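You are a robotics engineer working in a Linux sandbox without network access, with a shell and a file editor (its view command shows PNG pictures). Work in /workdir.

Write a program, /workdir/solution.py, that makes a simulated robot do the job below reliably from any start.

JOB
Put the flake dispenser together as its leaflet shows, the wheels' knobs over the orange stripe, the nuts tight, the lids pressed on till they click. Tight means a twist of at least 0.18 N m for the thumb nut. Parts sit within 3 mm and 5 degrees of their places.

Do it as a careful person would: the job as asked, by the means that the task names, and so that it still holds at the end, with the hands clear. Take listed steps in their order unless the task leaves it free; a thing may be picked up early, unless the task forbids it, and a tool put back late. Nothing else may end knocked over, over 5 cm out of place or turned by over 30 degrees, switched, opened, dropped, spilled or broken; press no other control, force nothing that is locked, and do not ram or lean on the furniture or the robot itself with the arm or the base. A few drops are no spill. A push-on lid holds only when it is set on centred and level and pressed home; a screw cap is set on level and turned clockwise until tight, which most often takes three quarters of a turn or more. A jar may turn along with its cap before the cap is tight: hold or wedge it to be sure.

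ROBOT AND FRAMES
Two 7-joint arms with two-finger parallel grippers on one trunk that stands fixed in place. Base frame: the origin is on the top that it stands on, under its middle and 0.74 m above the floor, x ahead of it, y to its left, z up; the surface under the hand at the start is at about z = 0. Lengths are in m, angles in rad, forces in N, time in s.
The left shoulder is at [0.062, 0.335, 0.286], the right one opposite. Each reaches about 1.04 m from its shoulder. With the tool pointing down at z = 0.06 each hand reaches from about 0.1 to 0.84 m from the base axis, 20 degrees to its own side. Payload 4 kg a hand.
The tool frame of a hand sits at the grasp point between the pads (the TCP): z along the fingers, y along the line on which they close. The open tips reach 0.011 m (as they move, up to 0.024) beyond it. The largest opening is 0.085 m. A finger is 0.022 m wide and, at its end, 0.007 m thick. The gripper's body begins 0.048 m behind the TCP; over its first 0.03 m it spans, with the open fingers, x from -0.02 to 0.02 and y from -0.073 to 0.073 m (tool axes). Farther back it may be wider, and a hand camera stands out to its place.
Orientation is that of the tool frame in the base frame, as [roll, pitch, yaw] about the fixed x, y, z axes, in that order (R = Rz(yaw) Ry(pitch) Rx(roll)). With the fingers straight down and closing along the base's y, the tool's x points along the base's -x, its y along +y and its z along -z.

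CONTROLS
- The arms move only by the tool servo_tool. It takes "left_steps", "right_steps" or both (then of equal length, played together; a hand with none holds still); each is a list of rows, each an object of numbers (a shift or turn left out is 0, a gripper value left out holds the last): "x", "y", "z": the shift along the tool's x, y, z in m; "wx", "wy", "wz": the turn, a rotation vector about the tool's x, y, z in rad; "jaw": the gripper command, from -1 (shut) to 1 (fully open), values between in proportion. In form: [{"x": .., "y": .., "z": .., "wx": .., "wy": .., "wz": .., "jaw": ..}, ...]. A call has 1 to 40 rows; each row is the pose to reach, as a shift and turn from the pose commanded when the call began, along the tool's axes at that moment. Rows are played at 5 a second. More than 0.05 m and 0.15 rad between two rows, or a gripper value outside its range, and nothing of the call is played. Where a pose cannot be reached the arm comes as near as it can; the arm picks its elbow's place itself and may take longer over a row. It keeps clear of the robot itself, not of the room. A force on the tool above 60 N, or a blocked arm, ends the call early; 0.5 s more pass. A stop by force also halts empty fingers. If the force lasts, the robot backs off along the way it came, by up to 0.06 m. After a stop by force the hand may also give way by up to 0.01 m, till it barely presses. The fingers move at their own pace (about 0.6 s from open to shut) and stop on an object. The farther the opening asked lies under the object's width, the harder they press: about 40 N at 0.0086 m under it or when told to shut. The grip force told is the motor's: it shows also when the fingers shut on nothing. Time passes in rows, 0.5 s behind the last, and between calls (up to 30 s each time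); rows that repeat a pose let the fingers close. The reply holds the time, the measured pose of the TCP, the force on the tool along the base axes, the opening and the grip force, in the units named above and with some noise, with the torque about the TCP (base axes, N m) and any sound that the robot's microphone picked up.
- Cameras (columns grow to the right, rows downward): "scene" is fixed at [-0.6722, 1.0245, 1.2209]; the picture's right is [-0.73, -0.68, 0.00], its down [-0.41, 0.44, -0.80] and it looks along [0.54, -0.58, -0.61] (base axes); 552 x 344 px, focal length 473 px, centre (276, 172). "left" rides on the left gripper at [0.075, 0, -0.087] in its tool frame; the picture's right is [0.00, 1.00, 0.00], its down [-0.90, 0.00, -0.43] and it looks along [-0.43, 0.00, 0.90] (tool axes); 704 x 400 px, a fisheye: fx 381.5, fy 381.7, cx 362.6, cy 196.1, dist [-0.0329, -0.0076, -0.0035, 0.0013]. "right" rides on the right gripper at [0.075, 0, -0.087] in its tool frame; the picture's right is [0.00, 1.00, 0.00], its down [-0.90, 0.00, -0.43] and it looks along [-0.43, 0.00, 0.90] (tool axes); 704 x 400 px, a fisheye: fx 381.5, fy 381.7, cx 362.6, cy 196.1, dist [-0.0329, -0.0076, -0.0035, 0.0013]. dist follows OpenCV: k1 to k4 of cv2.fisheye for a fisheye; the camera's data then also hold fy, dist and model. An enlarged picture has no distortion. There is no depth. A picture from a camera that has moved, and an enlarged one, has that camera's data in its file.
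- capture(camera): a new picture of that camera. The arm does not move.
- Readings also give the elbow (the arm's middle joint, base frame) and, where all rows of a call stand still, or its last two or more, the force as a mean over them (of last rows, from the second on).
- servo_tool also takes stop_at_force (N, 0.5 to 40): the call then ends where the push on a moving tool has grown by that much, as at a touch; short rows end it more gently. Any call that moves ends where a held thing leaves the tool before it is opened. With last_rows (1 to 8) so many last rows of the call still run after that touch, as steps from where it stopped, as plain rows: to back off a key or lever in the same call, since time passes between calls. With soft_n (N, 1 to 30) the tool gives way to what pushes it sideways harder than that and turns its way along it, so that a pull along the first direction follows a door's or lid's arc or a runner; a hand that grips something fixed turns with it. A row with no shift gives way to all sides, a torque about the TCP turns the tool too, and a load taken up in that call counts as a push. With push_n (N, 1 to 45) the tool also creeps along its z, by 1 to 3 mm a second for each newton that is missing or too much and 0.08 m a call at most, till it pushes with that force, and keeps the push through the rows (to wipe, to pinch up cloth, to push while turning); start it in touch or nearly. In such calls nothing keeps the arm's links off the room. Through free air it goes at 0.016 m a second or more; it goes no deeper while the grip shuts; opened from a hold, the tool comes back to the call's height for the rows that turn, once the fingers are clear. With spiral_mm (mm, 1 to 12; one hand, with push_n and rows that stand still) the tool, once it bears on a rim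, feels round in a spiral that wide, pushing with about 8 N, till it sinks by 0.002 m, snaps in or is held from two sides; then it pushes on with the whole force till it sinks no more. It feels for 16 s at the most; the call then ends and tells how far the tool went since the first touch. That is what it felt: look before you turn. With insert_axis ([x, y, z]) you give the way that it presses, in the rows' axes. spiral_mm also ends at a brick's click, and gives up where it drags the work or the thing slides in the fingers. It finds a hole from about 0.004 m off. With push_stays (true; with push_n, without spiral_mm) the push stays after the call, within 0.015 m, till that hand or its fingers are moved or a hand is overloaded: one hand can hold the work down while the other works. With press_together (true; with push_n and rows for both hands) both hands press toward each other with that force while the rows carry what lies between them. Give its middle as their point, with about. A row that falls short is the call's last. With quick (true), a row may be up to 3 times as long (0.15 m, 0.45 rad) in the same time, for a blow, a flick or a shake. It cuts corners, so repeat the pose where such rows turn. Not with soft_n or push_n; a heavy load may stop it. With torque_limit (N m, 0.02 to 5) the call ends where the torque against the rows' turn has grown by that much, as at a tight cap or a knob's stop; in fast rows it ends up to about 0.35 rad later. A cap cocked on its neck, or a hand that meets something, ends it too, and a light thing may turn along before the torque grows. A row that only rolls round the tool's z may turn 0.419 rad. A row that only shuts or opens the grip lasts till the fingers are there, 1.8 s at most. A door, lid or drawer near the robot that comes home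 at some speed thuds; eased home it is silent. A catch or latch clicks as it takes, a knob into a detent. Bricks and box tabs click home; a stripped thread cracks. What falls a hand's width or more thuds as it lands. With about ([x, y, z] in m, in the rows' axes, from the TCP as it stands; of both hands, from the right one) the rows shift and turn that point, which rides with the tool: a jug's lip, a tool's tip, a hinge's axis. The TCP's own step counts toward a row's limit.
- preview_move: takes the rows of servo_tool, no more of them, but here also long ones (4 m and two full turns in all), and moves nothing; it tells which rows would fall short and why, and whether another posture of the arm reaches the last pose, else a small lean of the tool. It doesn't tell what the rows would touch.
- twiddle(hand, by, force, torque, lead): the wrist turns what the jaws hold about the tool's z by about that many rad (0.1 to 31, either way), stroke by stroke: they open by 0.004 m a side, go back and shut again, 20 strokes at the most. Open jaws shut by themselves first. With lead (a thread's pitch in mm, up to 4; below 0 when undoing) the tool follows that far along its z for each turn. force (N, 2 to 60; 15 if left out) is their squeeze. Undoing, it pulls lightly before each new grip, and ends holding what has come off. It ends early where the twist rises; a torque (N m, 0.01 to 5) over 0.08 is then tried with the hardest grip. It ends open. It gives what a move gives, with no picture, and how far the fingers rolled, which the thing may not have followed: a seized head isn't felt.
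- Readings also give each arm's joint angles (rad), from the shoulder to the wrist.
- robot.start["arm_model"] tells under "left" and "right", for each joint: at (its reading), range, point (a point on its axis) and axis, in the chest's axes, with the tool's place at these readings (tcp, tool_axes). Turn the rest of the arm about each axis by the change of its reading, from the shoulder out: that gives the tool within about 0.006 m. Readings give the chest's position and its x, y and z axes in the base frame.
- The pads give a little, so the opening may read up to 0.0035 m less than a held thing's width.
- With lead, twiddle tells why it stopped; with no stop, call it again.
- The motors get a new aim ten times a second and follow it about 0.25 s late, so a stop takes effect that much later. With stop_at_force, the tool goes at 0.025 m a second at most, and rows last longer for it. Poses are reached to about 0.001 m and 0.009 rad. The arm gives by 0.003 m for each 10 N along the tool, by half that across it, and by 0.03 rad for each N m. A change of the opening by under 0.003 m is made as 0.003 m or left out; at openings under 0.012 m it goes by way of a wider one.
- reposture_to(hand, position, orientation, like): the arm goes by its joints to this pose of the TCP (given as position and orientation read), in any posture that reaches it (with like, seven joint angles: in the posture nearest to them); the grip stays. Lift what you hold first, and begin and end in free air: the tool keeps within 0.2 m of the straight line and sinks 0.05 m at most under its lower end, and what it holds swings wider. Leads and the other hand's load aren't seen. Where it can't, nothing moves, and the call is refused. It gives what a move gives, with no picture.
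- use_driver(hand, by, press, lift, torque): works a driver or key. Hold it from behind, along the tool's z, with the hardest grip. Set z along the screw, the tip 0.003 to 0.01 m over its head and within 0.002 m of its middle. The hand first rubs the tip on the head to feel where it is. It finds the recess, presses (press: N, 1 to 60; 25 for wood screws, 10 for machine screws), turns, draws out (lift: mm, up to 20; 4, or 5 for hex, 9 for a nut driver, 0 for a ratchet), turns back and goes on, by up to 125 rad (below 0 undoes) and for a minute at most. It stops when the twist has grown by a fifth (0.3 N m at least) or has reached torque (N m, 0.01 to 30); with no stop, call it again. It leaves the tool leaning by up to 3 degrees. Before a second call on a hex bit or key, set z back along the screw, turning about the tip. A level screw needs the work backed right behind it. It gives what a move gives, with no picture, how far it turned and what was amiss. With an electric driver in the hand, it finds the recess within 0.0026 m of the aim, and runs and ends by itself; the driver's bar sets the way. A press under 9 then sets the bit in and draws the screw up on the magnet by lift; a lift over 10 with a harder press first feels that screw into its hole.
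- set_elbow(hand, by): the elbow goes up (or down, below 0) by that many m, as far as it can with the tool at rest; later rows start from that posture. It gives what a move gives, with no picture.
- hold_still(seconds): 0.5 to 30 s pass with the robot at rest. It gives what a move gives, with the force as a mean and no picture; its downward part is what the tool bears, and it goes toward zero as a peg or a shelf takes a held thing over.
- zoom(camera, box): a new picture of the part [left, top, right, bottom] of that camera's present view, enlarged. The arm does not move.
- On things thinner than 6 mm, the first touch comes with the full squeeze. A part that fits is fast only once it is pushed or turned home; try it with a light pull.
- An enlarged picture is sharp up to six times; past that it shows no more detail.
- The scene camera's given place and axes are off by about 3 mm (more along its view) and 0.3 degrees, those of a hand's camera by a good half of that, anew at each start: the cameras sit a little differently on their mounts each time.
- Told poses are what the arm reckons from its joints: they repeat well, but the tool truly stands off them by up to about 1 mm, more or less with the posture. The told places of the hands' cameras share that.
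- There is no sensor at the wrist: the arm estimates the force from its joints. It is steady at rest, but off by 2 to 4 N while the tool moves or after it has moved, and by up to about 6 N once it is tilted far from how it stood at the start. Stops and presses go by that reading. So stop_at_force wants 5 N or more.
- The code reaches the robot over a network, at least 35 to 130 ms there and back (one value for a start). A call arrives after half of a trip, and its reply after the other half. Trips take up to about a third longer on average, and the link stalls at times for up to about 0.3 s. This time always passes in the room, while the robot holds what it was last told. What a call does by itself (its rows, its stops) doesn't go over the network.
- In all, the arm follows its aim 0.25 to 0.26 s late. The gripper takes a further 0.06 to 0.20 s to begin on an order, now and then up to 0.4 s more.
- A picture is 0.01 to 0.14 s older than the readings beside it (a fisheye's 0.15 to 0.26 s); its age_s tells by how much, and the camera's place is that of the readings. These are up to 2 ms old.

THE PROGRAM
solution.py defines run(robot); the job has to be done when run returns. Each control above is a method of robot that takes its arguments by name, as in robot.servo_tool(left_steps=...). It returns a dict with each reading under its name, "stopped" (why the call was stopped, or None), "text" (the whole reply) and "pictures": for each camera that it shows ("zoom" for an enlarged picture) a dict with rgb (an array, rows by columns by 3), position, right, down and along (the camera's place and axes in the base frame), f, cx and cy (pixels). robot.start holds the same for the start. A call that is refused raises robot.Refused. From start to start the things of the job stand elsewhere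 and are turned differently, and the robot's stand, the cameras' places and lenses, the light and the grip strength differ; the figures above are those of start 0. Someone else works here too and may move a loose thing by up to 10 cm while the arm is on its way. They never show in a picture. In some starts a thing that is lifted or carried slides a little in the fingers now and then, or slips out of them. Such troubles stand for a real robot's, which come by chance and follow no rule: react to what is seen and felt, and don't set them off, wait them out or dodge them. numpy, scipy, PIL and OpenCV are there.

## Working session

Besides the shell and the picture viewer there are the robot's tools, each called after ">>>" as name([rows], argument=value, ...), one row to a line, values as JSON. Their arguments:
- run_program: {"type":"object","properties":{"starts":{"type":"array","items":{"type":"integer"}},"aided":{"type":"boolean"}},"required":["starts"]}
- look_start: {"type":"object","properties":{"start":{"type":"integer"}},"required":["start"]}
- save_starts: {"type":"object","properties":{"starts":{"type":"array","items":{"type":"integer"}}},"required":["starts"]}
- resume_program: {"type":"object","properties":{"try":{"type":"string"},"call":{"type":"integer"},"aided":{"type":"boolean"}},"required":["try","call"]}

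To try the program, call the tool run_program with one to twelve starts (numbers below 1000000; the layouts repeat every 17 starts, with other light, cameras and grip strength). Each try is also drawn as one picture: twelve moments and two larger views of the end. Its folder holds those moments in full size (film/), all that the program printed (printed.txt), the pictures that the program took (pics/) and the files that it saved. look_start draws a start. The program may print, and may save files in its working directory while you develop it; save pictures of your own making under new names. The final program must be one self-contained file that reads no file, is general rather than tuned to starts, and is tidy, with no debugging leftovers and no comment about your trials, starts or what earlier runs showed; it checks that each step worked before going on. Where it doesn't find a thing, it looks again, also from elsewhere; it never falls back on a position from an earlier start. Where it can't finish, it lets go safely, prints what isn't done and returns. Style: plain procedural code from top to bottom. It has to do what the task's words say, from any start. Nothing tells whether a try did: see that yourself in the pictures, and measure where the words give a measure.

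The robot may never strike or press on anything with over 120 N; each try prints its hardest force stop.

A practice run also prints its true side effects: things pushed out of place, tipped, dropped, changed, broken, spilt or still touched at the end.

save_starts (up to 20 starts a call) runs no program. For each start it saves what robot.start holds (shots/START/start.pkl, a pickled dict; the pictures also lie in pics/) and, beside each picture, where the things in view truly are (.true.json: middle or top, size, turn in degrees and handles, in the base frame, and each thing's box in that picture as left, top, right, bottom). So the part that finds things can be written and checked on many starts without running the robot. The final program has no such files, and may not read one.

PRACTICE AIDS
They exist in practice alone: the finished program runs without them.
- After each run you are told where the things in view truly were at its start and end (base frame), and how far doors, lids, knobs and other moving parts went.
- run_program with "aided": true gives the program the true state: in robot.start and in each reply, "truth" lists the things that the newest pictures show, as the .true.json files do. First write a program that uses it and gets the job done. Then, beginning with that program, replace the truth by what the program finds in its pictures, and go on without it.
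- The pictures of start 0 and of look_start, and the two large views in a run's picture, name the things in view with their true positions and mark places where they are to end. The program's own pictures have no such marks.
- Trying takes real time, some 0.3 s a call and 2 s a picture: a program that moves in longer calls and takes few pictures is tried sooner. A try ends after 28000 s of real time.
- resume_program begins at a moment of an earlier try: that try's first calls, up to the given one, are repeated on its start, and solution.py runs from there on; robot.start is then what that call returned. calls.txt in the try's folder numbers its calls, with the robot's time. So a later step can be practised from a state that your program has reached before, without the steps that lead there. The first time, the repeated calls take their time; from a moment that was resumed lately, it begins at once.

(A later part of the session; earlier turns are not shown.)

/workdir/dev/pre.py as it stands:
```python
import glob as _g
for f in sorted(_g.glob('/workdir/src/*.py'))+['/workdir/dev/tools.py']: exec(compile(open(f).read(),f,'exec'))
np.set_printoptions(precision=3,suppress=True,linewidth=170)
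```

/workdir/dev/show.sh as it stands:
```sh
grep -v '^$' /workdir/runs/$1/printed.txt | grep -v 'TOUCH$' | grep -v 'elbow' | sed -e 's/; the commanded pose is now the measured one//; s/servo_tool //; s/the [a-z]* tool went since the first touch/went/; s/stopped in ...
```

```bash
cd /workdir && cat src/80_job.py src/90_run.py
```

```text
# ---------------------------------------------------------------- handling one part

def jaws(hand, width):
    move(hand, rig.arms[hand].aim, width=width, rest=1)


def inspect(thing, hand):
    """Measures a loose part and its neighbours from close by. Tells whether the part is where it was."""
    shape = SHAPES[thing.kind]
    middle = carry(thing.pose, shape.middle)
    views = look_round(middle, shape.radius + 0.06, max(0.22, 2.4 * shape.radius), hand)
    if len(views) < 2:
        return True
    gone = review(views, thing)
    pose, score = settle_closely(thing.kind, thing.pose, views, screens_near(middle, thing))
    if score > SURE:
        thing.pose = pose
    else:
        gone.append(thing)
        give_up(thing)
    if gone:
        find_near(gone[-1].pose[:3, 3])
    return thing in world.things


def still_there(thing, hand):
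    """Whether one more picture, just before the grasp, shows the thing unmoved."""
    view, screens = photograph(hand, skin_of(thing)), screens_near(thing.pose[:3, 3], thing)
    pose, score = match(thing.kind, thing.pose, [view], freedom([4, 4, 0.3], [0.3, 0.3, 4]), 4 * MM, screens)
    return score > SEEN and gap(pose, thing.pose)[0] < 3 * MM


def holding(hand):
    """Whether the hand still has its part. If that is lost, looks for it below."""
    arm = rig.arms[hand]
    if arm.held and (arm.slipped or opening(hand) < arm.width - 8 * MM):
        arm.held, arm.slipped, point = None, False, arm.aim[:3, 3]
        move(hand, raised(arm.aim, np.clip(world.table + 0.31 - point[2], 0, 0.06)), width=arm.width + RELEASE)
        find_near(point)
    return bool(arm.held)


def grip(thing, plan):
    """Closes the fingers on a thing and eases it off its support. Tells whether it is between them."""
    hand, arm = plan.hand, rig.arms[plan.hand]
    jaws(hand, 0)
    if abs(opening(hand) - plan.width) < 4 * MM:
        aside, _, deeper = step_between(plan.source.pose, tool_pose(hand))[:3]
        arm.hold, arm.width, arm.slipped = shift(-aside, 0, -deeper) @ plan.hold, plan.width, False
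        if not move(hand, raised(arm.aim, 0.025), stop_at_force=30) or arm.slipped:
            arm.held = thing.kind
            forget(thing)
            return True
    jaws(hand, plan.source.jaws)
    return False


def pick(thing, plan):
    """Takes a thing and lifts it. Tells whether it is in the hand."""
    hand, way, arm = plan.hand, plan.source, rig.arms[plan.hand]
    if not travel(hand, way.start):
        return False
    jaws(hand, way.jaws)
    if still_there(thing, hand):
        move(hand, way.pose, stop_at_force=10)
        if gap(arm.aim, way.pose)[0] < 3 * MM and grip(thing, plan):
            move(hand, raised(arm.aim, 0.06))
            return holding(hand)
        back_off(hand, way.start)
    arm.mishaps.append(way.pose)
    give_up(thing)
    find_near(thing.pose[:3, 3])
    return False


def measure_hold(hand, view, screens=()):
    """Measures how the part sits in the fingers, where it may have slid or swung."""
    arm, tool = rig.arms[hand], tool_pose(hand)
    bare = Record(**{**vars(view), "screens": [*view.screens[:2], *screens]})
    pieces = [(SHAPES[arm.held], arm.hold)]
    pose, score = fit(pieces, tool, [bare], freedom([0.6, 0.5, 0.3], [0.4, 0.6, 0.4]), 3 * MM)
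    score = max(score + 0.06, SEEN)
    for swing, drop in product((0, -14, 14, -30, 30, -48, 48), (0, 8 * MM, -8 * MM)):
        if abs(swing) < 20 or score < 0.65:
            guess = raised(tool, -drop) @ turn(Y * swing * DEG)
            slid, slid_score = fit(pieces, guess, [bare], freedom([6, 0.5, 6], [0.5, 10, 0.5]), 7 * MM)
            if slid_score > score:
                pose, score = slid, slid_score
    arm.hold = inverse(tool) @ pose @ arm.hold


def too_high(hand, place):
    """How far the held part is above a pose."""
    return (tool_pose(hand) @ rig.arms[hand].hold)[2, 3] - place[2, 3]


def lower(hand, place):
    """Lowers the held part toward a pose till it bears on something."""
    move(hand, raised(place, -4 * MM) @ inverse(rig.arms[hand].hold), stop_at_force=8)


def let_go(hand, back):
    """Opens the fingers a little and draws the hand back by so much."""
    arm = rig.arms[hand]
    arm.held = None
    jaws(hand, arm.width + RELEASE)
    back_off(hand, arm.aim @ shift(z=-back))


def put_down(hand, way, place):
    """Sets the held part down on the table. Tells whether the hand is empty."""
    arm = rig.arms[hand]
    if travel(hand, raised(way.pose, 0.04)) and holding(hand):
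        measure_hold(hand, photograph(hand, carry(raised(place, 0.04), SHAPES[arm.held].skin)))
        move(hand, raised(place, 0.015) @ inverse(arm.hold), stop_at_force=10) or lower(hand, place)
        if holding(hand) and too_high(hand, place) < 0.012:
            world.things.append(Thing(arm.held, tool_pose(hand) @ arm.hold))
            let_go(hand, way.back)
        elif arm.held:
            back_off(hand, raised(way.pose, 0.04))
    return not holding(hand)


def set_aside(hand):
    """Puts the held part down on any free spot, or at the worst on whatever is below it."""
    arm, scene = rig.arms[hand], obstacles(hand)
    places = resting_poses(Thing(arm.held, None), KINDS[arm.held].ups)
    costs = awkwardness(hand, places @ inverse(arm.hold), 80 * DEG)
    for place in places[np.argsort(costs)[:min(np.isfinite(costs).sum(), 30)]]:
        way = way_in(hand, place @ inverse(arm.hold), [RELEASE], arm.width, scene, scene, 0.04)
        if np.isfinite(way.cost) and not bad_luck(hand, way.pose):
            if put_down(hand, way, place):
                return
            arm.mishaps.append(way.pose)
    park(hand)
    move(hand, raised(arm.aim, world.table - arm.aim[2, 3]), stop_at_force=8)
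    if holding(hand):
        world.things.append(Thing(arm.held, tool_pose(hand) @ arm.hold))
        let_go(hand, 0.09)


def shift_part(thing, plan):
    """Takes a loose part to another place on the table."""
    if pick(thing, plan) and not put_down(plan.hand, plan.target, plan.target.pose @ plan.hold):
        set_aside(plan.hand)


# ---------------------------------------------------------------- the job

# The leaflet's steps: the part, the part that guides it, its place in the base's frame (where x is
# not zero, there is one on either side) and how far above that it first meets the dispenser, in mm.
# A nut's place is at the top of its thread.
STEPS = [("catcher", "base", (0, 0, 22), 6), ("pillar", "base", (108, 0, 53), 96),
         ("plate", "base", (0, 0, 92), 26), ("nut", "base", (108, 0, 111.5), 11),
         ("chute", "plate", (45, 0, 113), 18), ("wheel", "chute", (45, -6, 118), 48),
         ("hopper", "chute", (45, 0, 186), 9), ("lid", "hopper", (45, 0, 240.5), 7)]
THREAD_PITCH, THREAD_LENGTH, TIGHT = 1.25, 7.5 * MM, 0.3


def place_of(step):
    """Where a step's part has to go, by the part that guides it; and that part."""
    guide = min([part for part in assembly() if part.kind == step.guide],
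                key=lambda part: 0 if part.seat is None else gap(part.seat, step.seat)[0])
    return guide.pose @ (step.seat if guide.seat is None else inverse(guide.seat) @ step.seat), guide


def in_place(kind, pose, place, sunk=0.0):
    """Whether a part sits at a place, or at most by so much below it."""
    for same in symmetries(kind):
        miss = step_between(raised(place, np.clip(pose[2, 3] - place[2, 3], -sunk, 0)) @ same, pose)
        if np.linalg.norm(miss[:3]) < 2.8 * MM and np.linalg.norm(miss[3:6 if KINDS[kind].folds else 5]) < 4 * DEG:
            return True
    return False


def plan_step(thing, step):
    return plan_transfer(thing, place_of(step)[0] @ symmetries(step.kind), step.depth, 50 * DEG)


def plan_detour(thing, step, stops=2):
    """Plans to put a part down where it can be taken afresh, so that it gets to its seat after so many stops."""
    ups = KINDS[thing.kind].ups
    for left, resting in enumerate([ups[:1], ups][:stops]):
        targets = resting_poses(thing, resting)
        for _ in range(8):
            plan = len(targets) and plan_transfer(thing, targets, 0.01, 80 * DEG)
            if not plan:
                break
            pose, thing.pose = thing.pose, plan.target.pose @ plan.hold
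            onward = left and plan_detour(thing, step, left) or plan_step(thing, step)
            misses = np.array([gap(target, thing.pose) for target in targets])
            targets, thing.pose = targets[(misses > (0.01, 0.6)).any(1)], pose
            if onward:
                return plan
    return None


def make_room(thing, step):
    """Moves a neighbour away that keeps the hand from a thing or from its seat."""
    ends = thing.pose, place_of(step)[0]
    neighbours = sorted(loose_parts(), key=lambda part: min(gap(part.pose, end)[0] for end in ends))
    for neighbour in neighbours[1:5]:
        forget(neighbour)
        helps = plan_step(thing, step) or plan_detour(thing, step)
        world.things.append(neighbour)
        if helps and inspect(neighbour, None):
            for ups in KINDS[neighbour.kind].ups[:1], KINDS[neighbour.kind].ups:
                targets = [pose for pose in resting_poses(neighbour, ups) if gap(pose, neighbour.pose)[0] > 0.1]
                plan = targets and plan_transfer(neighbour, np.array(targets), 0.01, 80 * DEG)
                if plan:
                    shift_part(neighbour, plan)
                    return


def photograph_assembly(hand):
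    return photograph(hand, np.vstack([skin_of(part) for part in assembly()]))


def line_up(hand, step, same):
    """Brings the held part to just above its seat, by pictures. Tells whether it is there.

    same is the turn, among those that leave the part looking the same, with which it goes in.
    """
    arm, shape, scene = rig.arms[hand], SHAPES[step.kind], obstacles(hand)
    place, guide = place_of(step)
    top = max(skin_of(part)[:, 2].max() for part in assembly() if part.kind != step.kind)
    height = max(step.depth, top - carry(place, shape.skin)[:, 2].min()) + 0.025
    over = raised(place @ same, height) @ inverse(arm.hold)
    beside = [shift(*0.07 * side * unit(over[:3, 1] * [1, 1, 0])) @ over for side in SIDES]
    beside = [pose for pose in beside if reachable(hand, pose) and space_for(hand, pose, scene) > 15 * MM]
    views = []
    for pose in sorted(beside, key=lambda pose: gap(arm.aim, pose)[0])[:1] + [over]:
        arrived = travel(hand, pose)
        if not holding(hand):
            return False
        views += [photograph_assembly(hand)] if arrived else []
    if not arrived:
        return False
    measure_hold(hand, views[-1])
    if not track_assembly(views):
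        find_assembly()
        return False
    place = place_of(step)[0] @ same
    if space_round(gripper(arm.width), place @ inverse(arm.hold), obstacles(hand)) < -MM:
        return False
    if move(hand, *[raised(place, rise) @ inverse(arm.hold) for rise in (height, step.depth + 0.014)],
            stop_at_force=10):
        return False
    view = photograph(hand, np.vstack([carry(pose, shape.skin) for pose in (place, arm.aim @ arm.hold)]))
    if guide.seat is not None:
        guide.pose = match(guide.kind, guide.pose, [*views, view], freedom([1, 1, 0.02], [0.01, 0.01, 1]), 3 * MM,
                           screens_near(place[:3, 3], guide))[0]
    measure_hold(hand, view)
    return not move(hand, raised(place_of(step)[0] @ same, step.depth + 6 * MM) @ inverse(arm.hold), stop_at_force=10)


def sink(hand, step, place):
    """Lowers the held part into its seat, feeling for it where it meets a rim. Tells whether it got there."""
    arm = rig.arms[hand]
    lower(hand, place)
    for spiral in ({}, {"spiral_mm": 4}):
        if 2.5 * MM < too_high(hand, place) < step.depth + 5 * MM and not arm.slipped:
            move(hand, arm.aim, rest=3, push_n=10, insert_axis=(-arm.aim[2, :3]).tolist(), **spiral)
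    if not holding(hand):
        return False
    view = photograph(hand, carry(arm.aim @ arm.hold, SHAPES[step.kind].skin))
    measure_hold(hand, view, screens_near(place[:3, 3]))
    return too_high(hand, place) < 2.5 * MM and gap(tool_pose(hand) @ arm.hold, place)[1] < 4.5 * DEG


def insert(plan, step):
    """Puts the held part into its seat. Tells whether it went all the way."""
    hand, arm = plan.hand, rig.arms[plan.hand]
    same = inverse(place_of(step)[0]) @ plan.target.pose @ plan.hold
    for _ in range(3):
        if holding(hand) and line_up(hand, step, same):
            place = place_of(step)[0] @ same
            if sink(hand, step, place):
                return True
            if arm.held:
                back_off(hand, raised(arm.aim, step.depth + 0.02 - too_high(hand, place)))
    if holding(hand):
        arm.mishaps.append(plan.target.pose)
    return False


def look_at_seat(hand, kind, place):
    """Looks for the part that was just left at a place. Gives it, as yet a loose thing, or None."""
    screens, shape = screens_near(place[:3, 3]), SHAPES[kind]
    view = photograph(hand, carry(place, shape.skin))
    pose, score = match(kind, place, [view], freedom([1.5, 1.5, 0.02], [0.01, 0.01, 2]), 3 * MM, screens)
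    if score < SURE + 0.1 or not in_place(kind, pose, place):
        views = look_round(place[:3, 3], shape.radius + 0.04, min(0.22, 0.42 - place[2, 3]), hand)
        pose, score = max([match(kind, place, views, freedom(*loose), reach * MM, screens)
                           for *loose, reach in ((1.5, 1, 3), (8, 10, 8))], key=lambda found: found[1])
    if score < SEEN:
        find_near(place[:3, 3])
        return None
    world.things.append(Thing(kind, pose))
    return world.things[-1]


def stand_over(part, rise, width, roll):
    """Brings a hand, fingers down, to where their tips are by rise above a part's middle.

    The wrist's roll is chosen near the one given. Gives the hand, or None if neither gets there.
    """
    for _ in range(3):
        options = []
        for hand in HANDS:
            scene = obstacles(hand)
            for yaw in np.arange(12) * 30 * DEG:
                pose = shift(*part.pose[:3, 3] + Z * (rise + fingertip(width))) @ turn(Z * yaw) @ DOWN
                if space_round(gripper(max(width, opening(hand))), pose, scene) > 8 * MM:
                    effort = gap(rig.arms[hand].aim, pose)[0] + abs(posture(hand, pose)[6] - roll)
                    options.append((awkwardness(hand, pose, 1) + effort, hand, pose))
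        _, hand, pose = min(options, key=lambda option: option[0], default=(0, None, None))
        if hand and travel(hand, pose):
            before = part.pose
            if not track_assembly([photograph_assembly(hand)]):
                find_assembly()
            elif not move(hand, shift(*(part.pose - before)[:3, 3]) @ pose, width=width, rest=3):
                return hand
    return None


def tighten(nut):
    """Runs a nut that sits on its thread down till it is tight. Tells whether it is."""
    hand = stand_over(nut, 0.035, 42 * MM, -1.2)
    if not hand:
        return False
    arm = rig.arms[hand]
    above, roll, stopped = arm.aim, joints(hand)[6], None
    around = shift(*nut.pose[:3, 3] + Z * (fingertip(28 * MM) - 3.5 * MM) - above[:3, 3]) @ above
    for rise in (0.018, 0):
        stopped = stopped or move(hand, raised(around, rise), stop_at_force=10)
    for _ in range(4):
        stopped = stopped or call("twiddle", hand=hand, by=20, force=20, torque=TIGHT, lead=THREAD_PITCH)["stopped"]
    arm.aim = tool_pose(hand)
    back_off(hand, raised(arm.aim, 0.07))
    move(hand, *[arm.aim @ turn(Z * share * (roll - joints(hand)[6])) for share in (0.5, 1)])
    forget(nut)
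    home = raised(assembly()[0].pose @ nut.seat, -THREAD_LENGTH)
    seen = look_at_seat(hand, "nut", home)
    if seen and in_place("nut", seen.pose, home) and "torque asked" in (stopped or ""):
        seen.pose, seen.seat = home, raised(nut.seat, -THREAD_LENGTH)
        return True
    return False


def press_home(lid):
    """Presses on a lid's knob with shut fingers, harder and harder, till it clicks. Tells whether it did."""
    hand = None if rig.clicked else stand_over(lid, 0.035, 0, 0)
    if hand:
        above = rig.arms[hand].aim
        knob = shift(*lid.pose[:3, 3] + Z * (fingertip(0) + 13 * MM) - above[:3, 3]) @ above
        if not move(hand, raised(knob, 8 * MM), stop_at_force=10):
            move(hand, raised(knob, -6 * MM), stop_at_force=6)
            for force in (15, 25, 35, 45):
                if not rig.clicked and tool_pose(hand)[2, 3] > knob[2, 3] - 5 * MM:
                    move(hand, rig.arms[hand].aim, rest=7, push_n=force)
        back_off(hand, above)
    return rig.clicked


def fasten(thing, step):
    """Counts a part that sits in its place as built in, once it is fast. Tells whether it is."""
    place = place_of(step)[0]
    thing.seat = step.seat
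    if step.kind == "nut":
        thing.pose = raised(place, min(thing.pose[2, 3] - place[2, 3], 0))
        fast = tighten(thing)
    else:
        thing.pose = place
        fast = step.kind != "lid" or press_home(thing)
    thing.seat = step.seat if fast else None
    return fast


def bring(step, candidates):
    """Takes the handiest of these parts to a step's seat, or at least one stage nearer to it."""
    options = [(plan_step(thing, step), thing) for thing in candidates]
    if not any(plan for plan, _ in options):
        options = [(plan_detour(thing, step), thing) for thing in candidates]
    plan, thing = min(options, key=lambda option: option[0].cost if option[0] else np.inf)
    if not inspect(thing, plan and plan.hand):
        return
    plan, rig.clicked = plan_step(thing, step), False
    if not plan:
        detour = plan_detour(thing, step)
        if detour:
            shift_part(thing, detour)
        else:
            make_room(thing, step)
    elif pick(thing, plan):
        if insert(plan, step):
            let_go(plan.hand, plan.target.back)
            look_at_seat(plan.hand, step.kind, place_of(step)[0])
        elif holding(plan.hand):
            set_aside(plan.hand)


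def build_in(step):
    """Does one step of the leaflet for one part. Tells whether it is done."""
    rig.clicked = False
    for _ in range(10):
        if not loose_parts(step.kind):
            find_anywhere()
        seated = [thing for thing in loose_parts(step.kind)
                  if in_place(step.kind, thing.pose, place_of(step)[0], THREAD_LENGTH * (step.kind == "nut"))]
        if seated and fasten(seated[0], step):
            return True
        if loose_parts(step.kind) and not (seated and step.kind == "nut"):
            in_the_way = [thing for thing in loose_parts(step.kind) if gap(thing.pose, place_of(step)[0])[0] < 0.04]
            bring(step, in_the_way or loose_parts(step.kind))
    return False


def leaflet_steps(base):
    """One step for each part, in the leaflet's order."""
    steps = []
    for kind, guide, (x, y, z), depth in STEPS:
        seats = [shift(side * x * MM, y * MM, z * MM) @ turn(-X * 90 * DEG * (kind == "wheel"))
                 for side in SIDES[:KINDS[kind].count]]
        steps += [Record(kind=kind, guide=guide, seat=seat, depth=depth * MM)
                  for seat in sorted(seats, key=lambda seat: -(base.pose @ seat)[1, 3])]
    return steps


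def run(robot):
    set_up_rig(robot)
    for hand in HANDS:
        withdraw(hand)
    take_stock(survey())
    if missing("base"):
        take_stock(survey())
    if missing("base"):
        print("Nothing is done: the dispenser's base was not found.")
        return
    steps = leaflet_steps(things_of("base")[0])
    while steps and build_in(steps[0]):
        steps.pop(0)
    for hand in HANDS:
        park(hand)
    if steps:
        print("Not done:", ", ".join(step.kind for step in steps))
```

```bash
cd /workdir && cat dev/brief.sh; cat dev/hook.py; sh dev/brief.sh 013_start104 | wc; sh dev/brief.sh 013_start104 0 2000 110 | tail -150
```

```text
sh /workdir/dev/show.sh $1 300 | grep -v 'still_there.*True\|track_assembly.*True\|line_up.*True\|inspect.*True\|twiddle fingers rolled: [0-9.]* | strokes: [0-9]*$' | grep -v 'measure_hold.*\[ *\(-\?[01]\.[0-9]* *\)\{6\}\]' | sed -e 's/ \. -> None//; s/ -> None//; s/ \. / /g; s/out of reach, approached as far as the arm can/OOR/; s/it sank and bears again, or is held from two sides/SANK/' | awk -v a=${2:-0} -v b=${3:-99999} '$1+0>=a && $1+0<=b' | cut -c1-${4:-130}


# ---- dev hook
import pickle as _pk, time as _tm, traceback as _tb, copy as _cp
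np.set_printoptions(precision=1,suppress=True,linewidth=190)
_log=[]; _call=call; _run=run; _T={'call':0,'d':0}
def _p(*a): print('%4d %4.0f'%(len(_log),rig.readings['t'])+' '*_T['d'],*a,flush=True)
def call(control,**a):
    t=_tm.time()
    try: r=_call(control,**a)
    except Exception as e:
        _p('!! refused',control,str(e)[:200]); raise
    _T['call']+=_tm.time()-t
    e={k:v for k,v in rig.readings.items() if k not in('pictures','arm_model')}
    e['control']=control; e['args']=a; e['corr']={h:rig.arms[h].correction for h in HANDS}
    e['things']=[(x.kind,x.pose,x.seat) for x in world.things]; e['table']=world.table
    e['arms']={h:{k:getattr(rig.arms[h],k) for k in ('aim','held','hold','width')} for h in HANDS}
    if 'zoom' in r.get('pictures',{}): e['pic']={k:v for k,v in r['pictures']['zoom'].items() if k!='rgb'}
    _log.append(e)
    extra=[l for l in r['text'].split('\n') if not l.startswith(('stops so far','hardest press','t:','left_','right_','chest','left joints','right joints')) and control!='zoom' and l!='every row is in reach']
    if extra or r['stopped']: _p('  #',control,' | '.join(extra).replace("the force on the tool changed by as much as was asked; the commanded pose now lies on the row's line, as far along as the tool got",'TOUCH')[:400])
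    if control=='set_elbow': _p('  elbow',np.array(_log[-2][a['hand']+'_joint angles']),'->',np.array(e[a['hand']+'_joint angles']))
    return r
def _d(a,b): s=step_between(a,b); return np.r_[s[:3]/MM,s[3:]/DEG]
def _w(a,b): return np.r_[(b[:3,3]-a[:3,3])/MM,a[:3,:3]@step_between(a,b)[3:]/DEG]
def _tl(T): return round(np.arccos(np.clip(-T[2,2],-1,1))/DEG)
def _s(x):
    if isinstance(x,Thing): return '%s@%s'%(x.kind,(x.pose[:3,3]/MM).round().astype(int))
    if isinstance(x,Record):
        if hasattr(x,'source'): return 'plan(%s c%.0f t%d/%d w%.0f/%.0f)'%(x.hand,x.cost,_tl(x.source.pose),_tl(x.target.pose),x.width/MM,x.source.jaws/MM)
        if hasattr(x,'seat'): return '%s%+.0f'%(x.kind,x.seat[0,3]/MM)
        return '.'
    if isinstance(x,np.ndarray): return '.' if x.ndim>1 else str((x/MM).round().astype(int))
    if isinstance(x,(list,tuple)): return '['+','.join(map(_s,x))+']'
    if isinstance(x,float): return '%.4f'%x
    return str(x)
_sc=[]
def _trace(name,quiet=None):
    if name not in globals(): return
    f=globals()[name]
    def g(*a,**k):
        before={x:x.pose for x in world.things}; holds={h:rig.arms[h].hold for h in HANDS}; t=_tm.process_time(); n=len(_sc)
        txt=' '.join(map(_s,a)); _T['d']+=1
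        try: r=f(*a,**k)
        finally: _T['d']-=1
        more=''
        if name in('track_assembly',): more=_w(before[assembly()[0]],assembly()[0].pose)
        if name=='inspect' and a[0] in before: more=str(_w(before[a[0]],a[0].pose))+' tilt %.0f'%(np.arccos(np.clip(a[0].pose[2,2],-1,1))/DEG)
        if name=='line_up': g_=place_of(a[1])[1]; more=_w(before[g_],g_.pose)
        if name=='measure_hold': more=_d(np.eye(4),rig.arms[a[0]].hold@inverse(holds[a[0]]))
        if name=='search': more=_s([x for x in world.things if x not in before]); txt=''
        if name=='look_at_seat' and r: more=_w(a[2],r.pose)
        if name in('track_assembly','measure_hold','still_there','look_at_seat'): more=str(more)+' sc %.2f/%.2f'%(_sc[n],max(_sc[n:]))
        if name in('lower','sink'): more=_w(a[-1],tool_pose(a[0])@rig.arms[a[0]].hold)
        if name=='pick': more='w %.1f'%(opening(a[1].hand)/MM)
        t=_tm.process_time()-t
        if quiet is None or not quiet(r): _p(name,txt,'->',_s(r),more,'cpu%.0f'%t if t>3 else '')
        return r
    globals()[name]=g
_fit=fit
def fit(*a,**k):
    r=_fit(*a,**k); _sc.append(r[1]); return r
for _n in 'inspect still_there pick measure_hold lower sink put_down set_aside make_room line_up look_at_seat tighten press_home reposture build_in track_assembly find_assembly find_near find_anywhere search'.split(): _trace(_n)
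_trace('travel',lambda r:r); _trace('holding',lambda r:r); _trace('review',lambda r:not r); _trace('route',lambda r:r is not None); _trace('move',lambda r:r!='fell short')
def run(robot):
    t=_tm.time()
    try: _run(robot)
    except Exception: _tb.print_exc(file=__import__('sys').stdout); print('CRASH')
    st={k:v for k,v in robot.start.items()}
    _pk.dump((st,_log),open('log.pkl','wb'))
    print('real %.0f s, in calls %.0f s, cpu %.0f, sim %s'%(_tm.time()-t,_T['call'],_tm.process_time(),rig.readings['t']))
    print('\n'*3000)
    151    1758    9327
 4 16 reposture right -> True 
 52 119 search [base@[336 8 -8],leaflet@[613 16 138],hopper board@[ 356 -294 -6],pillar board@[355 319 -8]] cp
 52 119 search [catcher@[340 220 10],plate@[438 334 20],chute@[ 349 -383 39],chute@[ 277 -166 37],lid@[ 358 -2
 68 190 pick catcher@[339 220 12] plan(right c9 t0/0 w55/75) -> True w 54.8 
 77 207 lower right [ 0.4 -0. 5.3 0.2 -0.3 0.1] 
 79 225 # went: [-0.0046, -0.0037, -0.0049]
 80 225 sink right catcher+0 -> True [-4.6 -0.7 1.5 3.3 1. -0.9] 
 89 244 look_at_seat right catcher -> catcher@[331 6 15] [-4.4 -0.9 -0.6 0. -0.2 -0.6] sc 0.75/0.83 
 108 298 pick catcher@[331 6 16] plan(left c10 t0/0 w55/75) -> True w 54.8 
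 116 310 lower left [ 0.7 -0.4 2.2 -0.2 -0.7 -0.2] 
 117 310 sink left catcher+0 -> True [ 0.7 -0.6 1.8 -0.4 -1.4 -0.4] 
 120 314 look_at_seat left catcher -> catcher@[335 6 16] [ 1.5 -0.7 0. 0. -0. -0.3] sc 0.83/0.83 
 120 314 build_in catcher+0 -> True cpu11
 135 353 pick pillar@[340 425 37] plan(left c3 t0/0 w22/42) -> True w 20.5 
 144 369 lower left [-0.1 0.3 -0.4 -0.1 -0.2 0.1] 
 145 369 sink left pillar-108 -> True [ 0. 0.2 -0.4 0.1 -0.1 0.1] 
 148 373 look_at_seat left pillar -> pillar@[227 32 47] [ 0.1 0.1 -0. 0. 0. 0. ] sc 0.81/0.81 
 148 373 build_in pillar-108 -> True cpu4
 165 419 pick pillar@[282 210 37] plan(right c4 t0/0 w22/42) -> True w 21.5 
 173 433 lower right [-0.6 -0.3 -0.2 -0.2 0.1 -0.2] 
 174 433 sink right pillar+108 -> True [-0.6 -0.1 -0.2 -0.3 0.1 -0.2] 
 177 436 look_at_seat right pillar -> pillar@[437 -18 47] [-0.6 -0. 0. -0. 0. -0. ] sc 0.83/0.83 
 177 436 build_in pillar+108 -> True cpu3
 194 485 pick plate@[438 334 21] plan(left c3 t0/0 w56/76) -> True w 56.0 
 203 501 lower left [-0.2 0.1 7.5 0. 0.1 -0.1] 
 205 512 # went: [-0.0045, -0.0016, -0.0047] | SANK
 206 512 measure_hold left [,[.,.],[.,.],[.,.],[.,.]] [ 0.8 -0.2 0.2 0. -4.5 -0.4] sc 0.54/0.75 
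 206 512 sink left plate+0 -> True [-3.8 -1.6 -1. 0.5 0.2 -0.5] 
 215 527 look_at_seat left plate -> plate@[329 6 86] [-3.6 -1.2 -0.2 -1.1 0.1 -0.6] sc 0.82/0.86 
 229 558 pick plate@[329 6 85] plan(left c3 t0/0 w56/76) -> True w 56.0 
 237 567 lower left [ 0.2 -0.2 7.6 0.2 -0.3 0. ] 
 239 574 # went: [-0.0007, 0.0016, -0.0083] | SANK
 240 574 sink left plate+0 -> True [-1.1 1.2 -0.9 -0.6 0.6 0.1] 
 243 578 look_at_seat left plate -> plate@[328 6 86] [-0.4 1.1 -0. -0. -0. 0.1] sc 0.85/0.85 
 243 578 build_in plate+0 -> True cpu10
 256 621 reposture left -> True 
 266 647 pick nut@[286 332 10] plan(right c5 t0/0 w28/48) -> True w 27.5 
 275 660 lower right [-0.2 1. 8.4 0.1 0. 0. ] 
 277 664 # went: [-0.0011, -0.0009, -0.0089] | SANK
 278 664 sink right nut-108 -> True [-1.1 -0.6 -0.7 0.1 -0.4 -0.1] 
 281 668 look_at_seat right nut -> nut@[223 33 106] [-0.6 0.5 0. -0. -0. -0. ] sc 0.92/0.92 
 289 852 # twiddle fingers rolled: 5.323 | strokes: 4 | stopped: the twist at the wrist rose to the torque ask
 292 858 look_at_seat right nut -> nut@[223 32 98] [ 0.2 0. -0. -0. 0. -0. ] sc 0.92/0.92 
 292 858 tighten nut@[224 32 106] -> True 
 292 858 build_in nut-108 -> True cpu5
 310 909 pick nut@[290 429 10] plan(left c7 t15/15 w28/48) -> True w 27.2 
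 319 922 lower left [ 0.2 -0.4 -0.3 0.1 0. -0.1] 
 320 922 sink left nut+108 -> True [-0.2 -0.5 -0.4 0.2 -0. -0.1] 
 323 926 look_at_seat left nut -> nut@[432 -21 106] [-0. -0.3 -0. 0. -0. 0. ] sc 0.89/0.89 
 331 1108 # twiddle fingers rolled: 4.712 | strokes: 4 | stopped: the twist at the wrist rose to the torque as
 334 1113 look_at_seat left nut -> nut@[433 -21 98] [ 0.4 -0.3 -0. -0. 0. -0. ] sc 0.86/0.86 
 334 1113 tighten nut@[432 -21 106] -> True 
 334 1113 build_in nut+108 -> True cpu4
 348 1148 pick chute@[ 277 -167 37] plan(left c3 t0/0 w52/72) -> True w 52.0 
 357 1163 lower left [-0.5 -0.4 -0. 0.1 0.1 -0.1] 
 358 1163 sink left chute-45 -> True [ 0. -0.6 -0.2 0.1 0.1 -0.1] 
 367 1178 look_at_seat left chute -> chute@[284 16 107] [ 0.1 -0.2 -0.3 0. -0.1 -0.1] sc 0.78/0.81 
 367 1178 build_in chute-45 -> True cpu7
 384 1228 pick chute@[ 348 -383 39] plan(right c3 t0/0 w52/72) -> True w 52.0 
 392 1241 lower right [-0.1 -0.2 -0.3 0. -0.2 -0.2] 
 393 1241 sink right chute+45 -> True [ 0.2 0. -0.3 0.1 -0.2 -0.1] 
 402 1256 look_at_seat right chute -> chute@[371 -5 107] [ 0.3 0.1 -0.6 0.4 -0. -0.4] sc 0.79/0.79 
 402 1256 build_in chute+45 -> True cpu7
 420 1306 pick wheel@[ 283 -276 21] plan(left c6 t0/0 w31/51) -> True w 31.5 
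 428 1319 lower left [ 0.2 -0.3 0.9 -0. -0.1 0.1] 
 429 1319 sink left wheel-45 -> True [ 0.2 -0.2 0.9 -0. -0. -0.1] 
 439 1337 look_at_seat left wheel -> wheel@[282 11 113] [-0. 0.7 1.3 0.2 -0.1 0.3] sc 0.64/0.70 
 439 1337 build_in wheel-45 -> True cpu7
 460 1398 pick wheel@[ 265 -354 20] plan(left c7 t0/0 w31/51) -> True w 31.2 
 469 1415 lower left [ 0.3 -0.1 0.3 -0. 0.1 0.2] 
 470 1415 sink left wheel+45 -> True [ 0.4 -0.7 0.3 0.1 0. -0.1] 
 473 1419 look_at_seat left wheel -> wheel@[370 -12 112] [ 0.2 -0.9 0. 0. -0. 0.3] sc 0.73/0.73 
 473 1419 build_in wheel+45 -> True cpu5
 489 1466 pick hopper@[ 438 -392 53] plan(right c3 t0/0 w59/79) -> True w 58.7 
 498 1480 lower right [-0. -0.2 9.9 -0.1 0.2 -0. ] 
 500 1484 # went: [0.0005, 0.001, -0.0087] | SANK
 501 1484 measure_hold right [,[.,.],[.,.],[.,.],[.,.],[.,.],[.,.],[.,.],[.,.],[.,.]] [ 0.3 -0.4 -0.1 -0.1 -2.
 501 1484 sink right hopper-45 -> True [ 0.9 1.8 0.8 -0.2 -0.1 0.3] 
 504 1488 look_at_seat right hopper -> hopper@[284 18 180] [ 0.6 1.3 0. -0. 0. 0. ] sc 0.68/0.68 
 504 1488 build_in hopper-45 -> True cpu9
 518 1524 pick hopper@[ 455 -212 53] plan(right c3 t0/0 w59/79) -> True w 58.7 
 527 1538 lower right [ 0.3 0.4 0.6 -0.2 -0.1 0.2] 
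 528 1538 sink right hopper+45 -> True [ 0.5 0.3 1. -0.2 -0.1 0.2] 
 531 1542 look_at_seat right hopper -> hopper@[371 -5 180] [ 0.5 -0.1 0. -0. 0. 0.2] sc 0.71/0.71 
 531 1542 build_in hopper+45 -> True cpu8
 541 1568 still_there lid@[ 447 -302 19] right -> False sc 0.80/0.80 
 547 1579 search [lid@[ 447 -302 19]] cpu12
 547 1579 find_near [ 447 -302 19] cpu13
 547 1579 pick lid@[ 447 -302 19] plan(right c4 t0/0 w22/42) -> False w 42.0 cpu13
 562 1626 pick lid@[ 447 -302 19] plan(right c4 t0/0 w22/42) -> True w 22.0 
 571 1641 lower right [-0.2 0.2 0.1 0.1 -0. -0.2] 
 572 1641 sink right lid-45 -> True [-0.2 0.4 -0.2 0. -0. -0.2] 
 581 1655 look_at_seat right lid -> lid@[284 18 235] [ 0.3 -0.2 0.2 0.2 -0.2 -0.2] sc 0.82/0.85 
 587 1664 # heard: snap
 588 1665 press_home lid@[284 18 235] -> True 
 588 1665 build_in lid-45 -> True cpu22
 604 1709 still_there lid@[ 358 -293 19] left -> False sc 0.81/0.81 
 613 1734 search [lid@[ 358 -293 20]] cpu11
 613 1734 find_near [ 358 -293 19] cpu12
 613 1734 pick lid@[ 358 -293 19] plan(left c5 t0/0 w22/42) -> False w 43.2 cpu12
 617 1762 reposture right -> True 
 630 1798 still_there lid@[ 358 -293 19] left -> False sc 0.80/0.80 
 639 1823 search [lid@[ 358 -294 18]] cpu11
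 639 1823 find_near [ 358 -293 19] cpu11
 639 1823 pick lid@[ 358 -293 19] plan(left c5 t0/0 w22/42) -> False w 43.2 cpu12
 655 1882 still_there lid@[ 358 -293 19] left -> False sc 0.84/0.84 
 664 1907 search [lid@[ 358 -293 19]] cpu11
 664 1907 find_near [ 358 -293 19] cpu12
 664 1907 pick lid@[ 358 -293 19] plan(left c5 t0/0 w22/42) -> False w 43.2 cpu12
 681 1967 still_there lid@[ 358 -293 18] left -> False sc 0.85/0.85 
 690 1992 search [lid@[ 358 -293 19]] cpu12
 690 1992 find_near [ 358 -293 18] cpu12
 690 1992 pick lid@[ 358 -293 18] plan(left c5 t0/0 w22/42) -> False w 43.2 cpu13
 701 2032 still_there lid@[ 357 -294 18] right -> False sc 0.84/0.84 
 707 2042 search [] cpu11
 707 2042 find_near [ 357 -294 18] cpu12
 707 2042 pick lid@[ 357 -294 18] plan(right c7 t0/0 w22/42) -> False w 42.0 cpu12
 757 2165 search [lid@[ 357 -293 18]] cpu18
 757 2165 find_anywhere cpu20
 768 2212 still_there lid@[ 357 -293 18] right -> False sc 0.80/0.80 
 777 2232 search [] cpu11
 777 2232 find_near [ 357 -293 18] cpu12
 777 2232 pick lid@[ 357 -293 18] plan(right c7 t0/0 w22/42) -> False w 42.0 cpu12
 821 2346 # right hand OOR: row 10 (row 10: joint 1 at its end (1 is at the shoulder); short by 0.011 m and 0.
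 821 2346 move right . . . . . . . . . . . . . . . . . . . -> fell short 
 824 2357 reposture right -> True 
 835 2380 search [lid@[ 357 -293 18]] cpu18
 835 2380 find_anywhere cpu20
 851 2442 still_there lid@[ 358 -293 19] left -> False sc 0.80/0.80 
 861 2471 search [] cpu11
 861 2471 find_near [ 358 -293 19] cpu11
 861 2471 pick lid@[ 358 -293 19] plan(left c9 t0/0 w22/42) -> False w 43.2 cpu11
 865 2499 reposture right -> True 
 914 2606 search [lid@[ 358 -294 18]] cpu17
 914 2606 find_anywhere cpu19
 930 2669 still_there lid@[ 358 -293 18] left -> False sc 0.82/0.82 
 940 2698 search [] cpu10
 940 2698 find_near [ 358 -293 18] cpu11
 940 2698 pick lid@[ 358 -293 18] plan(left c9 t0/0 w22/42) -> False w 43.2 cpu11
 944 2726 reposture right -> True 
 966 2773 # left hand OOR: row 5 (row 5: joint 1, 6 at its end (1 is at the shoulder); short by 0.012 m and 0.
 966 2773 move left . . . . -> fell short 
 970 2786 reposture left -> True 
 998 2850 search [] cpu17
 998 2850 find_anywhere cpu20
1049 2980 search [] cpu17
1049 2980 find_anywhere cpu20
1049 2980 build_in lid+45 -> False cpu211
Not done: lid
real 3583 s, in calls 2524 s, cpu 419, sim 3005.7
```

```bash
cd /workdir && cat dev/rd.py; python3 dev/rd.py 013s104:76-80:115-118:202-206:236-240:274-278; grep -n "truly" -A3 runs/013_start104/*.txt | cut -c1-300 | head -20; ls runs/013_start104
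```

```text
exec(open('dev/pre.py').read())
np.set_printoptions(precision=1)
for a in sys.argv[1:]:
  d,*ns=a.split(':'); d='runs/'+d.replace('s','_start',1); st,log=load_run(d)
  for r in ns:
    r=list(map(int,r.split('-')))
    for n in range(r[0],r[-1]+1):
      e=log[n-1]; rig.readings=e; A=e['args']; h=A.get('hand') or A.get('camera') or ('left' if 'left_steps' in A else 'right'); T=tool_pose(h)
      want=''
      if e['control']=='servo_tool': row=A[h+'_steps'][-1]; want='short '+str(step_between(T,nudged(e['arms'][h]['aim'],[row[k] for k in ROW_KEYS]))*[1e3,1e3,1e3,57,57,57])
      print(n,e['control'][:5],h[0],{k:v for k,v in A.items() if 'steps' not in k and k not in('box','camera','hand','insert_axis')},T[:3,3]*1000,'wrist',((T[:3,3]-.31*T[:3,2])*1000).round(),'F',np.array(e[h+'_force']),'w%.1f'%(opening(h)*1000),want,joints(h))
76 servo r {'stop_at_force': 10} [385.2  -3.4  47. ] wrist [386.  -7. 357.] F [-0.3  1.4 -0.6] w54.8 short [-0.2  0.8 -0.3 -0.3 -0.1  0.1] [-0.6  0.7  0.3  1.8 -0.3  0.7  1.3]
77 servo r {'stop_at_force': 8} [385.2  -4.2  40.8] wrist [385.  -8. 351.] F [-0.4  0.  -0.9] w54.8 short [-0.3  0.1  9.5 -0.3 -0.2  0.1] [-0.6  0.7  0.3  1.8 -0.3  0.6  1.3]
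78 servo r {'push_n': 10} [385.3  -3.1  40. ] wrist [384.  -4. 350.] F [-1.9 -2.1 10.6] w54.8 short [ 0.1  1.1 -0.8  0.4 -0.5 -0.2] [-0.6  0.7  0.3  1.8 -0.3  0.6  1.3]
79 servo r {'push_n': 10, 'spiral_mm': 4} [380.7  -7.   35.2] wrist [389. -27. 344.] F [10.5  0.4  6.9] w55.3 short [ 3.4 -5.1 -4.7 -3.1  2.7 -0.4] [-0.5  0.7  0.3  1.8 -0.3  0.6  1.2]
80 zoom r {} [380.7  -7.   35.2] wrist [389. -27. 344.] F [10.5  0.4  6.9] w55.3  [-0.5  0.7  0.3  1.8 -0.3  0.6  1.2]
115 servo l {'stop_at_force': 10} [334.    6.4  46.7] wrist [334.   6. 357.] F [-0.4 -2.1 -0.5] w54.8 short [-0.5  0.1  0.1 -0.   0.1 -0.2] [ 0.9  0.6  0.   1.9 -0.   0.6 -0.6]
116 servo l {'stop_at_force': 8} [334.    6.1  36.8] wrist [331.   7. 347.] F [-0.9 -1.5  1.7] w54.8 short [-0.6 -0.2  6.2  0.  -0.7 -0.2] [ 0.9  0.7  0.   1.9 -0.   0.5 -0.6]
117 zoom l {} [334.    6.1  36.8] wrist [331.   7. 347.] F [-0.9 -1.5  1.7] w54.8  [ 0.9  0.7  0.   1.9 -0.   0.5 -0.6]
118 servo l {} [333.9   6.3  36.7] wrist [332.   5. 347.] F [-0.5 -2.   0.2] w64.0 short [ 0.1  0.2 -0.1 -0.3  0.4 -0. ] [ 0.9  0.7  0.   1.9 -0.   0.5 -0.6]
202 servo l {'stop_at_force': 10} [332.1   7.2 127.6] wrist [332.   8. 438.] F [-2.2 -0.6 -1.3] w56.0 short [-0.1  0.2  0.1  0.1 -0.  -0.1] [ 1.   0.5  0.1  1.9 -0.1  0.8 -0.6]
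203 servo l {'stop_at_force': 8} [331.8   7.1 103. ] wrist [332.   7. 413.] F [-2.  -0.5 -0.4] w56.0 short [ 0.2  0.  11.5 -0.   0.1 -0.1] [ 1.   0.5  0.1  1.9 -0.1  0.7 -0.5]
204 servo l {'push_n': 10} [331.9   7.   99.3] wrist [334.   8. 409.] F [-3.3  0.7  8.7] w56.0 short [-0.1 -0.1 -3.7  0.2  0.4 -0.1] [ 1.   0.5  0.1  1.9 -0.1  0.7 -0.5]
205 servo l {'push_n': 10, 'spiral_mm': 4} [327.3   5.3  94.6] wrist [304.   8. 404.] F [-1.9 -1.5 -1.6] w56.0 short [ 4.4 -2.8 -4.4 -0.7 -4.6 -0.8] [ 1.   0.5  0.2  2.  -0.1  0.6 -0.6]
206 zoom l {} [327.3   5.3  94.6] wrist [304.   8. 404.] F [-1.9 -1.5 -1.6] w56.0  [ 1.   0.5  0.2  2.  -0.1  0.6 -0.6]
236 servo l {'stop_at_force': 10} [328.7   4.4 125.9] wrist [329.   4. 436.] F [-2.1 -0.7 -0.9] w56.0 short [-0.  -0.2  0.3 -0.2 -0.1  0. ] [ 1.   0.5  0.2  1.9 -0.1  0.8 -0.5]
237 servo l {'stop_at_force': 8} [328.9   4.4 101.2] wrist [328.   4. 411.] F [-3.3 -1.3  1.7] w56.0 short [-0.2 -0.2 11.6 -0.2 -0.2  0. ] [ 1.   0.5  0.2  1.9 -0.1  0.7 -0.5]
238 servo l {'push_n': 10} [328.9   4.4 101.1] wrist [328.   4. 411.] F [-3.9  0.7  7.9] w56.0 short [ 0.  -0.  -0.1  0.1 -0.  -0. ] [ 1.   0.5  0.2  1.9 -0.1  0.7 -0.5]
239 servo l {'push_n': 10, 'spiral_mm': 4} [328.    5.8  93. ] wrist [336.   9. 403.] F [-1.9 -1.8  0.9] w55.5 short [ 1.   1.3 -8.1  0.9  1.4 -0. ] [ 1.   0.6  0.2  1.9 -0.2  0.7 -0.5]
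240 zoom l {} [328.    5.8  93. ] wrist [336.   9. 403.] F [-1.9 -1.8  0.9] w55.5  [ 1.   0.6  0.2  1.9 -0.2  0.7 -0.5]
274 servo r {'stop_at_force': 10} [223.4  32.2 141.8] wrist [224.  33. 452.] F [ 1.   0.7 -0.6] w27.5 short [-0.   0.3  0.  -0.  -0.1  0. ] [-1.   0.4  0.2  1.9 -0.1  0.8  0.2]
275 servo r {'stop_at_force': 8} [223.4  33.  133.2] wrist [224.  33. 443.] F [0.8 0.9 0.2] w27.5 short [-0.7  0.7 12.4 -0.  -0.1  0. ] [-1.   0.4  0.2  1.9 -0.1  0.8  0.2]
276 servo r {'push_n': 10} [223.5  33.  132.8] wrist [223.  32. 443.] F [1.1 0.  8.4] w27.5 short [-0.  -0.1 -0.4  0.1 -0.2 -0.1] [-1.   0.4  0.2  1.9 -0.1  0.8  0.2]
277 servo r {'push_n': 10, 'spiral_mm': 4} [222.5  32.1 123.8] wrist [220.  30. 434.] F [ 1.6  0.1 -0.1] w27.2 short [ 1.4  0.5 -9.   0.2 -0.5 -0. ] [-1.   0.5  0.2  1.9 -0.1  0.7  0.2]
278 zoom r {} [222.5  32.1 123.8] wrist [220.  30. 434.] F [ 1.6  0.1 -0.1] w27.2  [-1.   0.5  0.2  1.9 -0.1  0.7  0.2]
calls.txt
film
film.png
log.pkl
pics
printed.txt
solution.py
```

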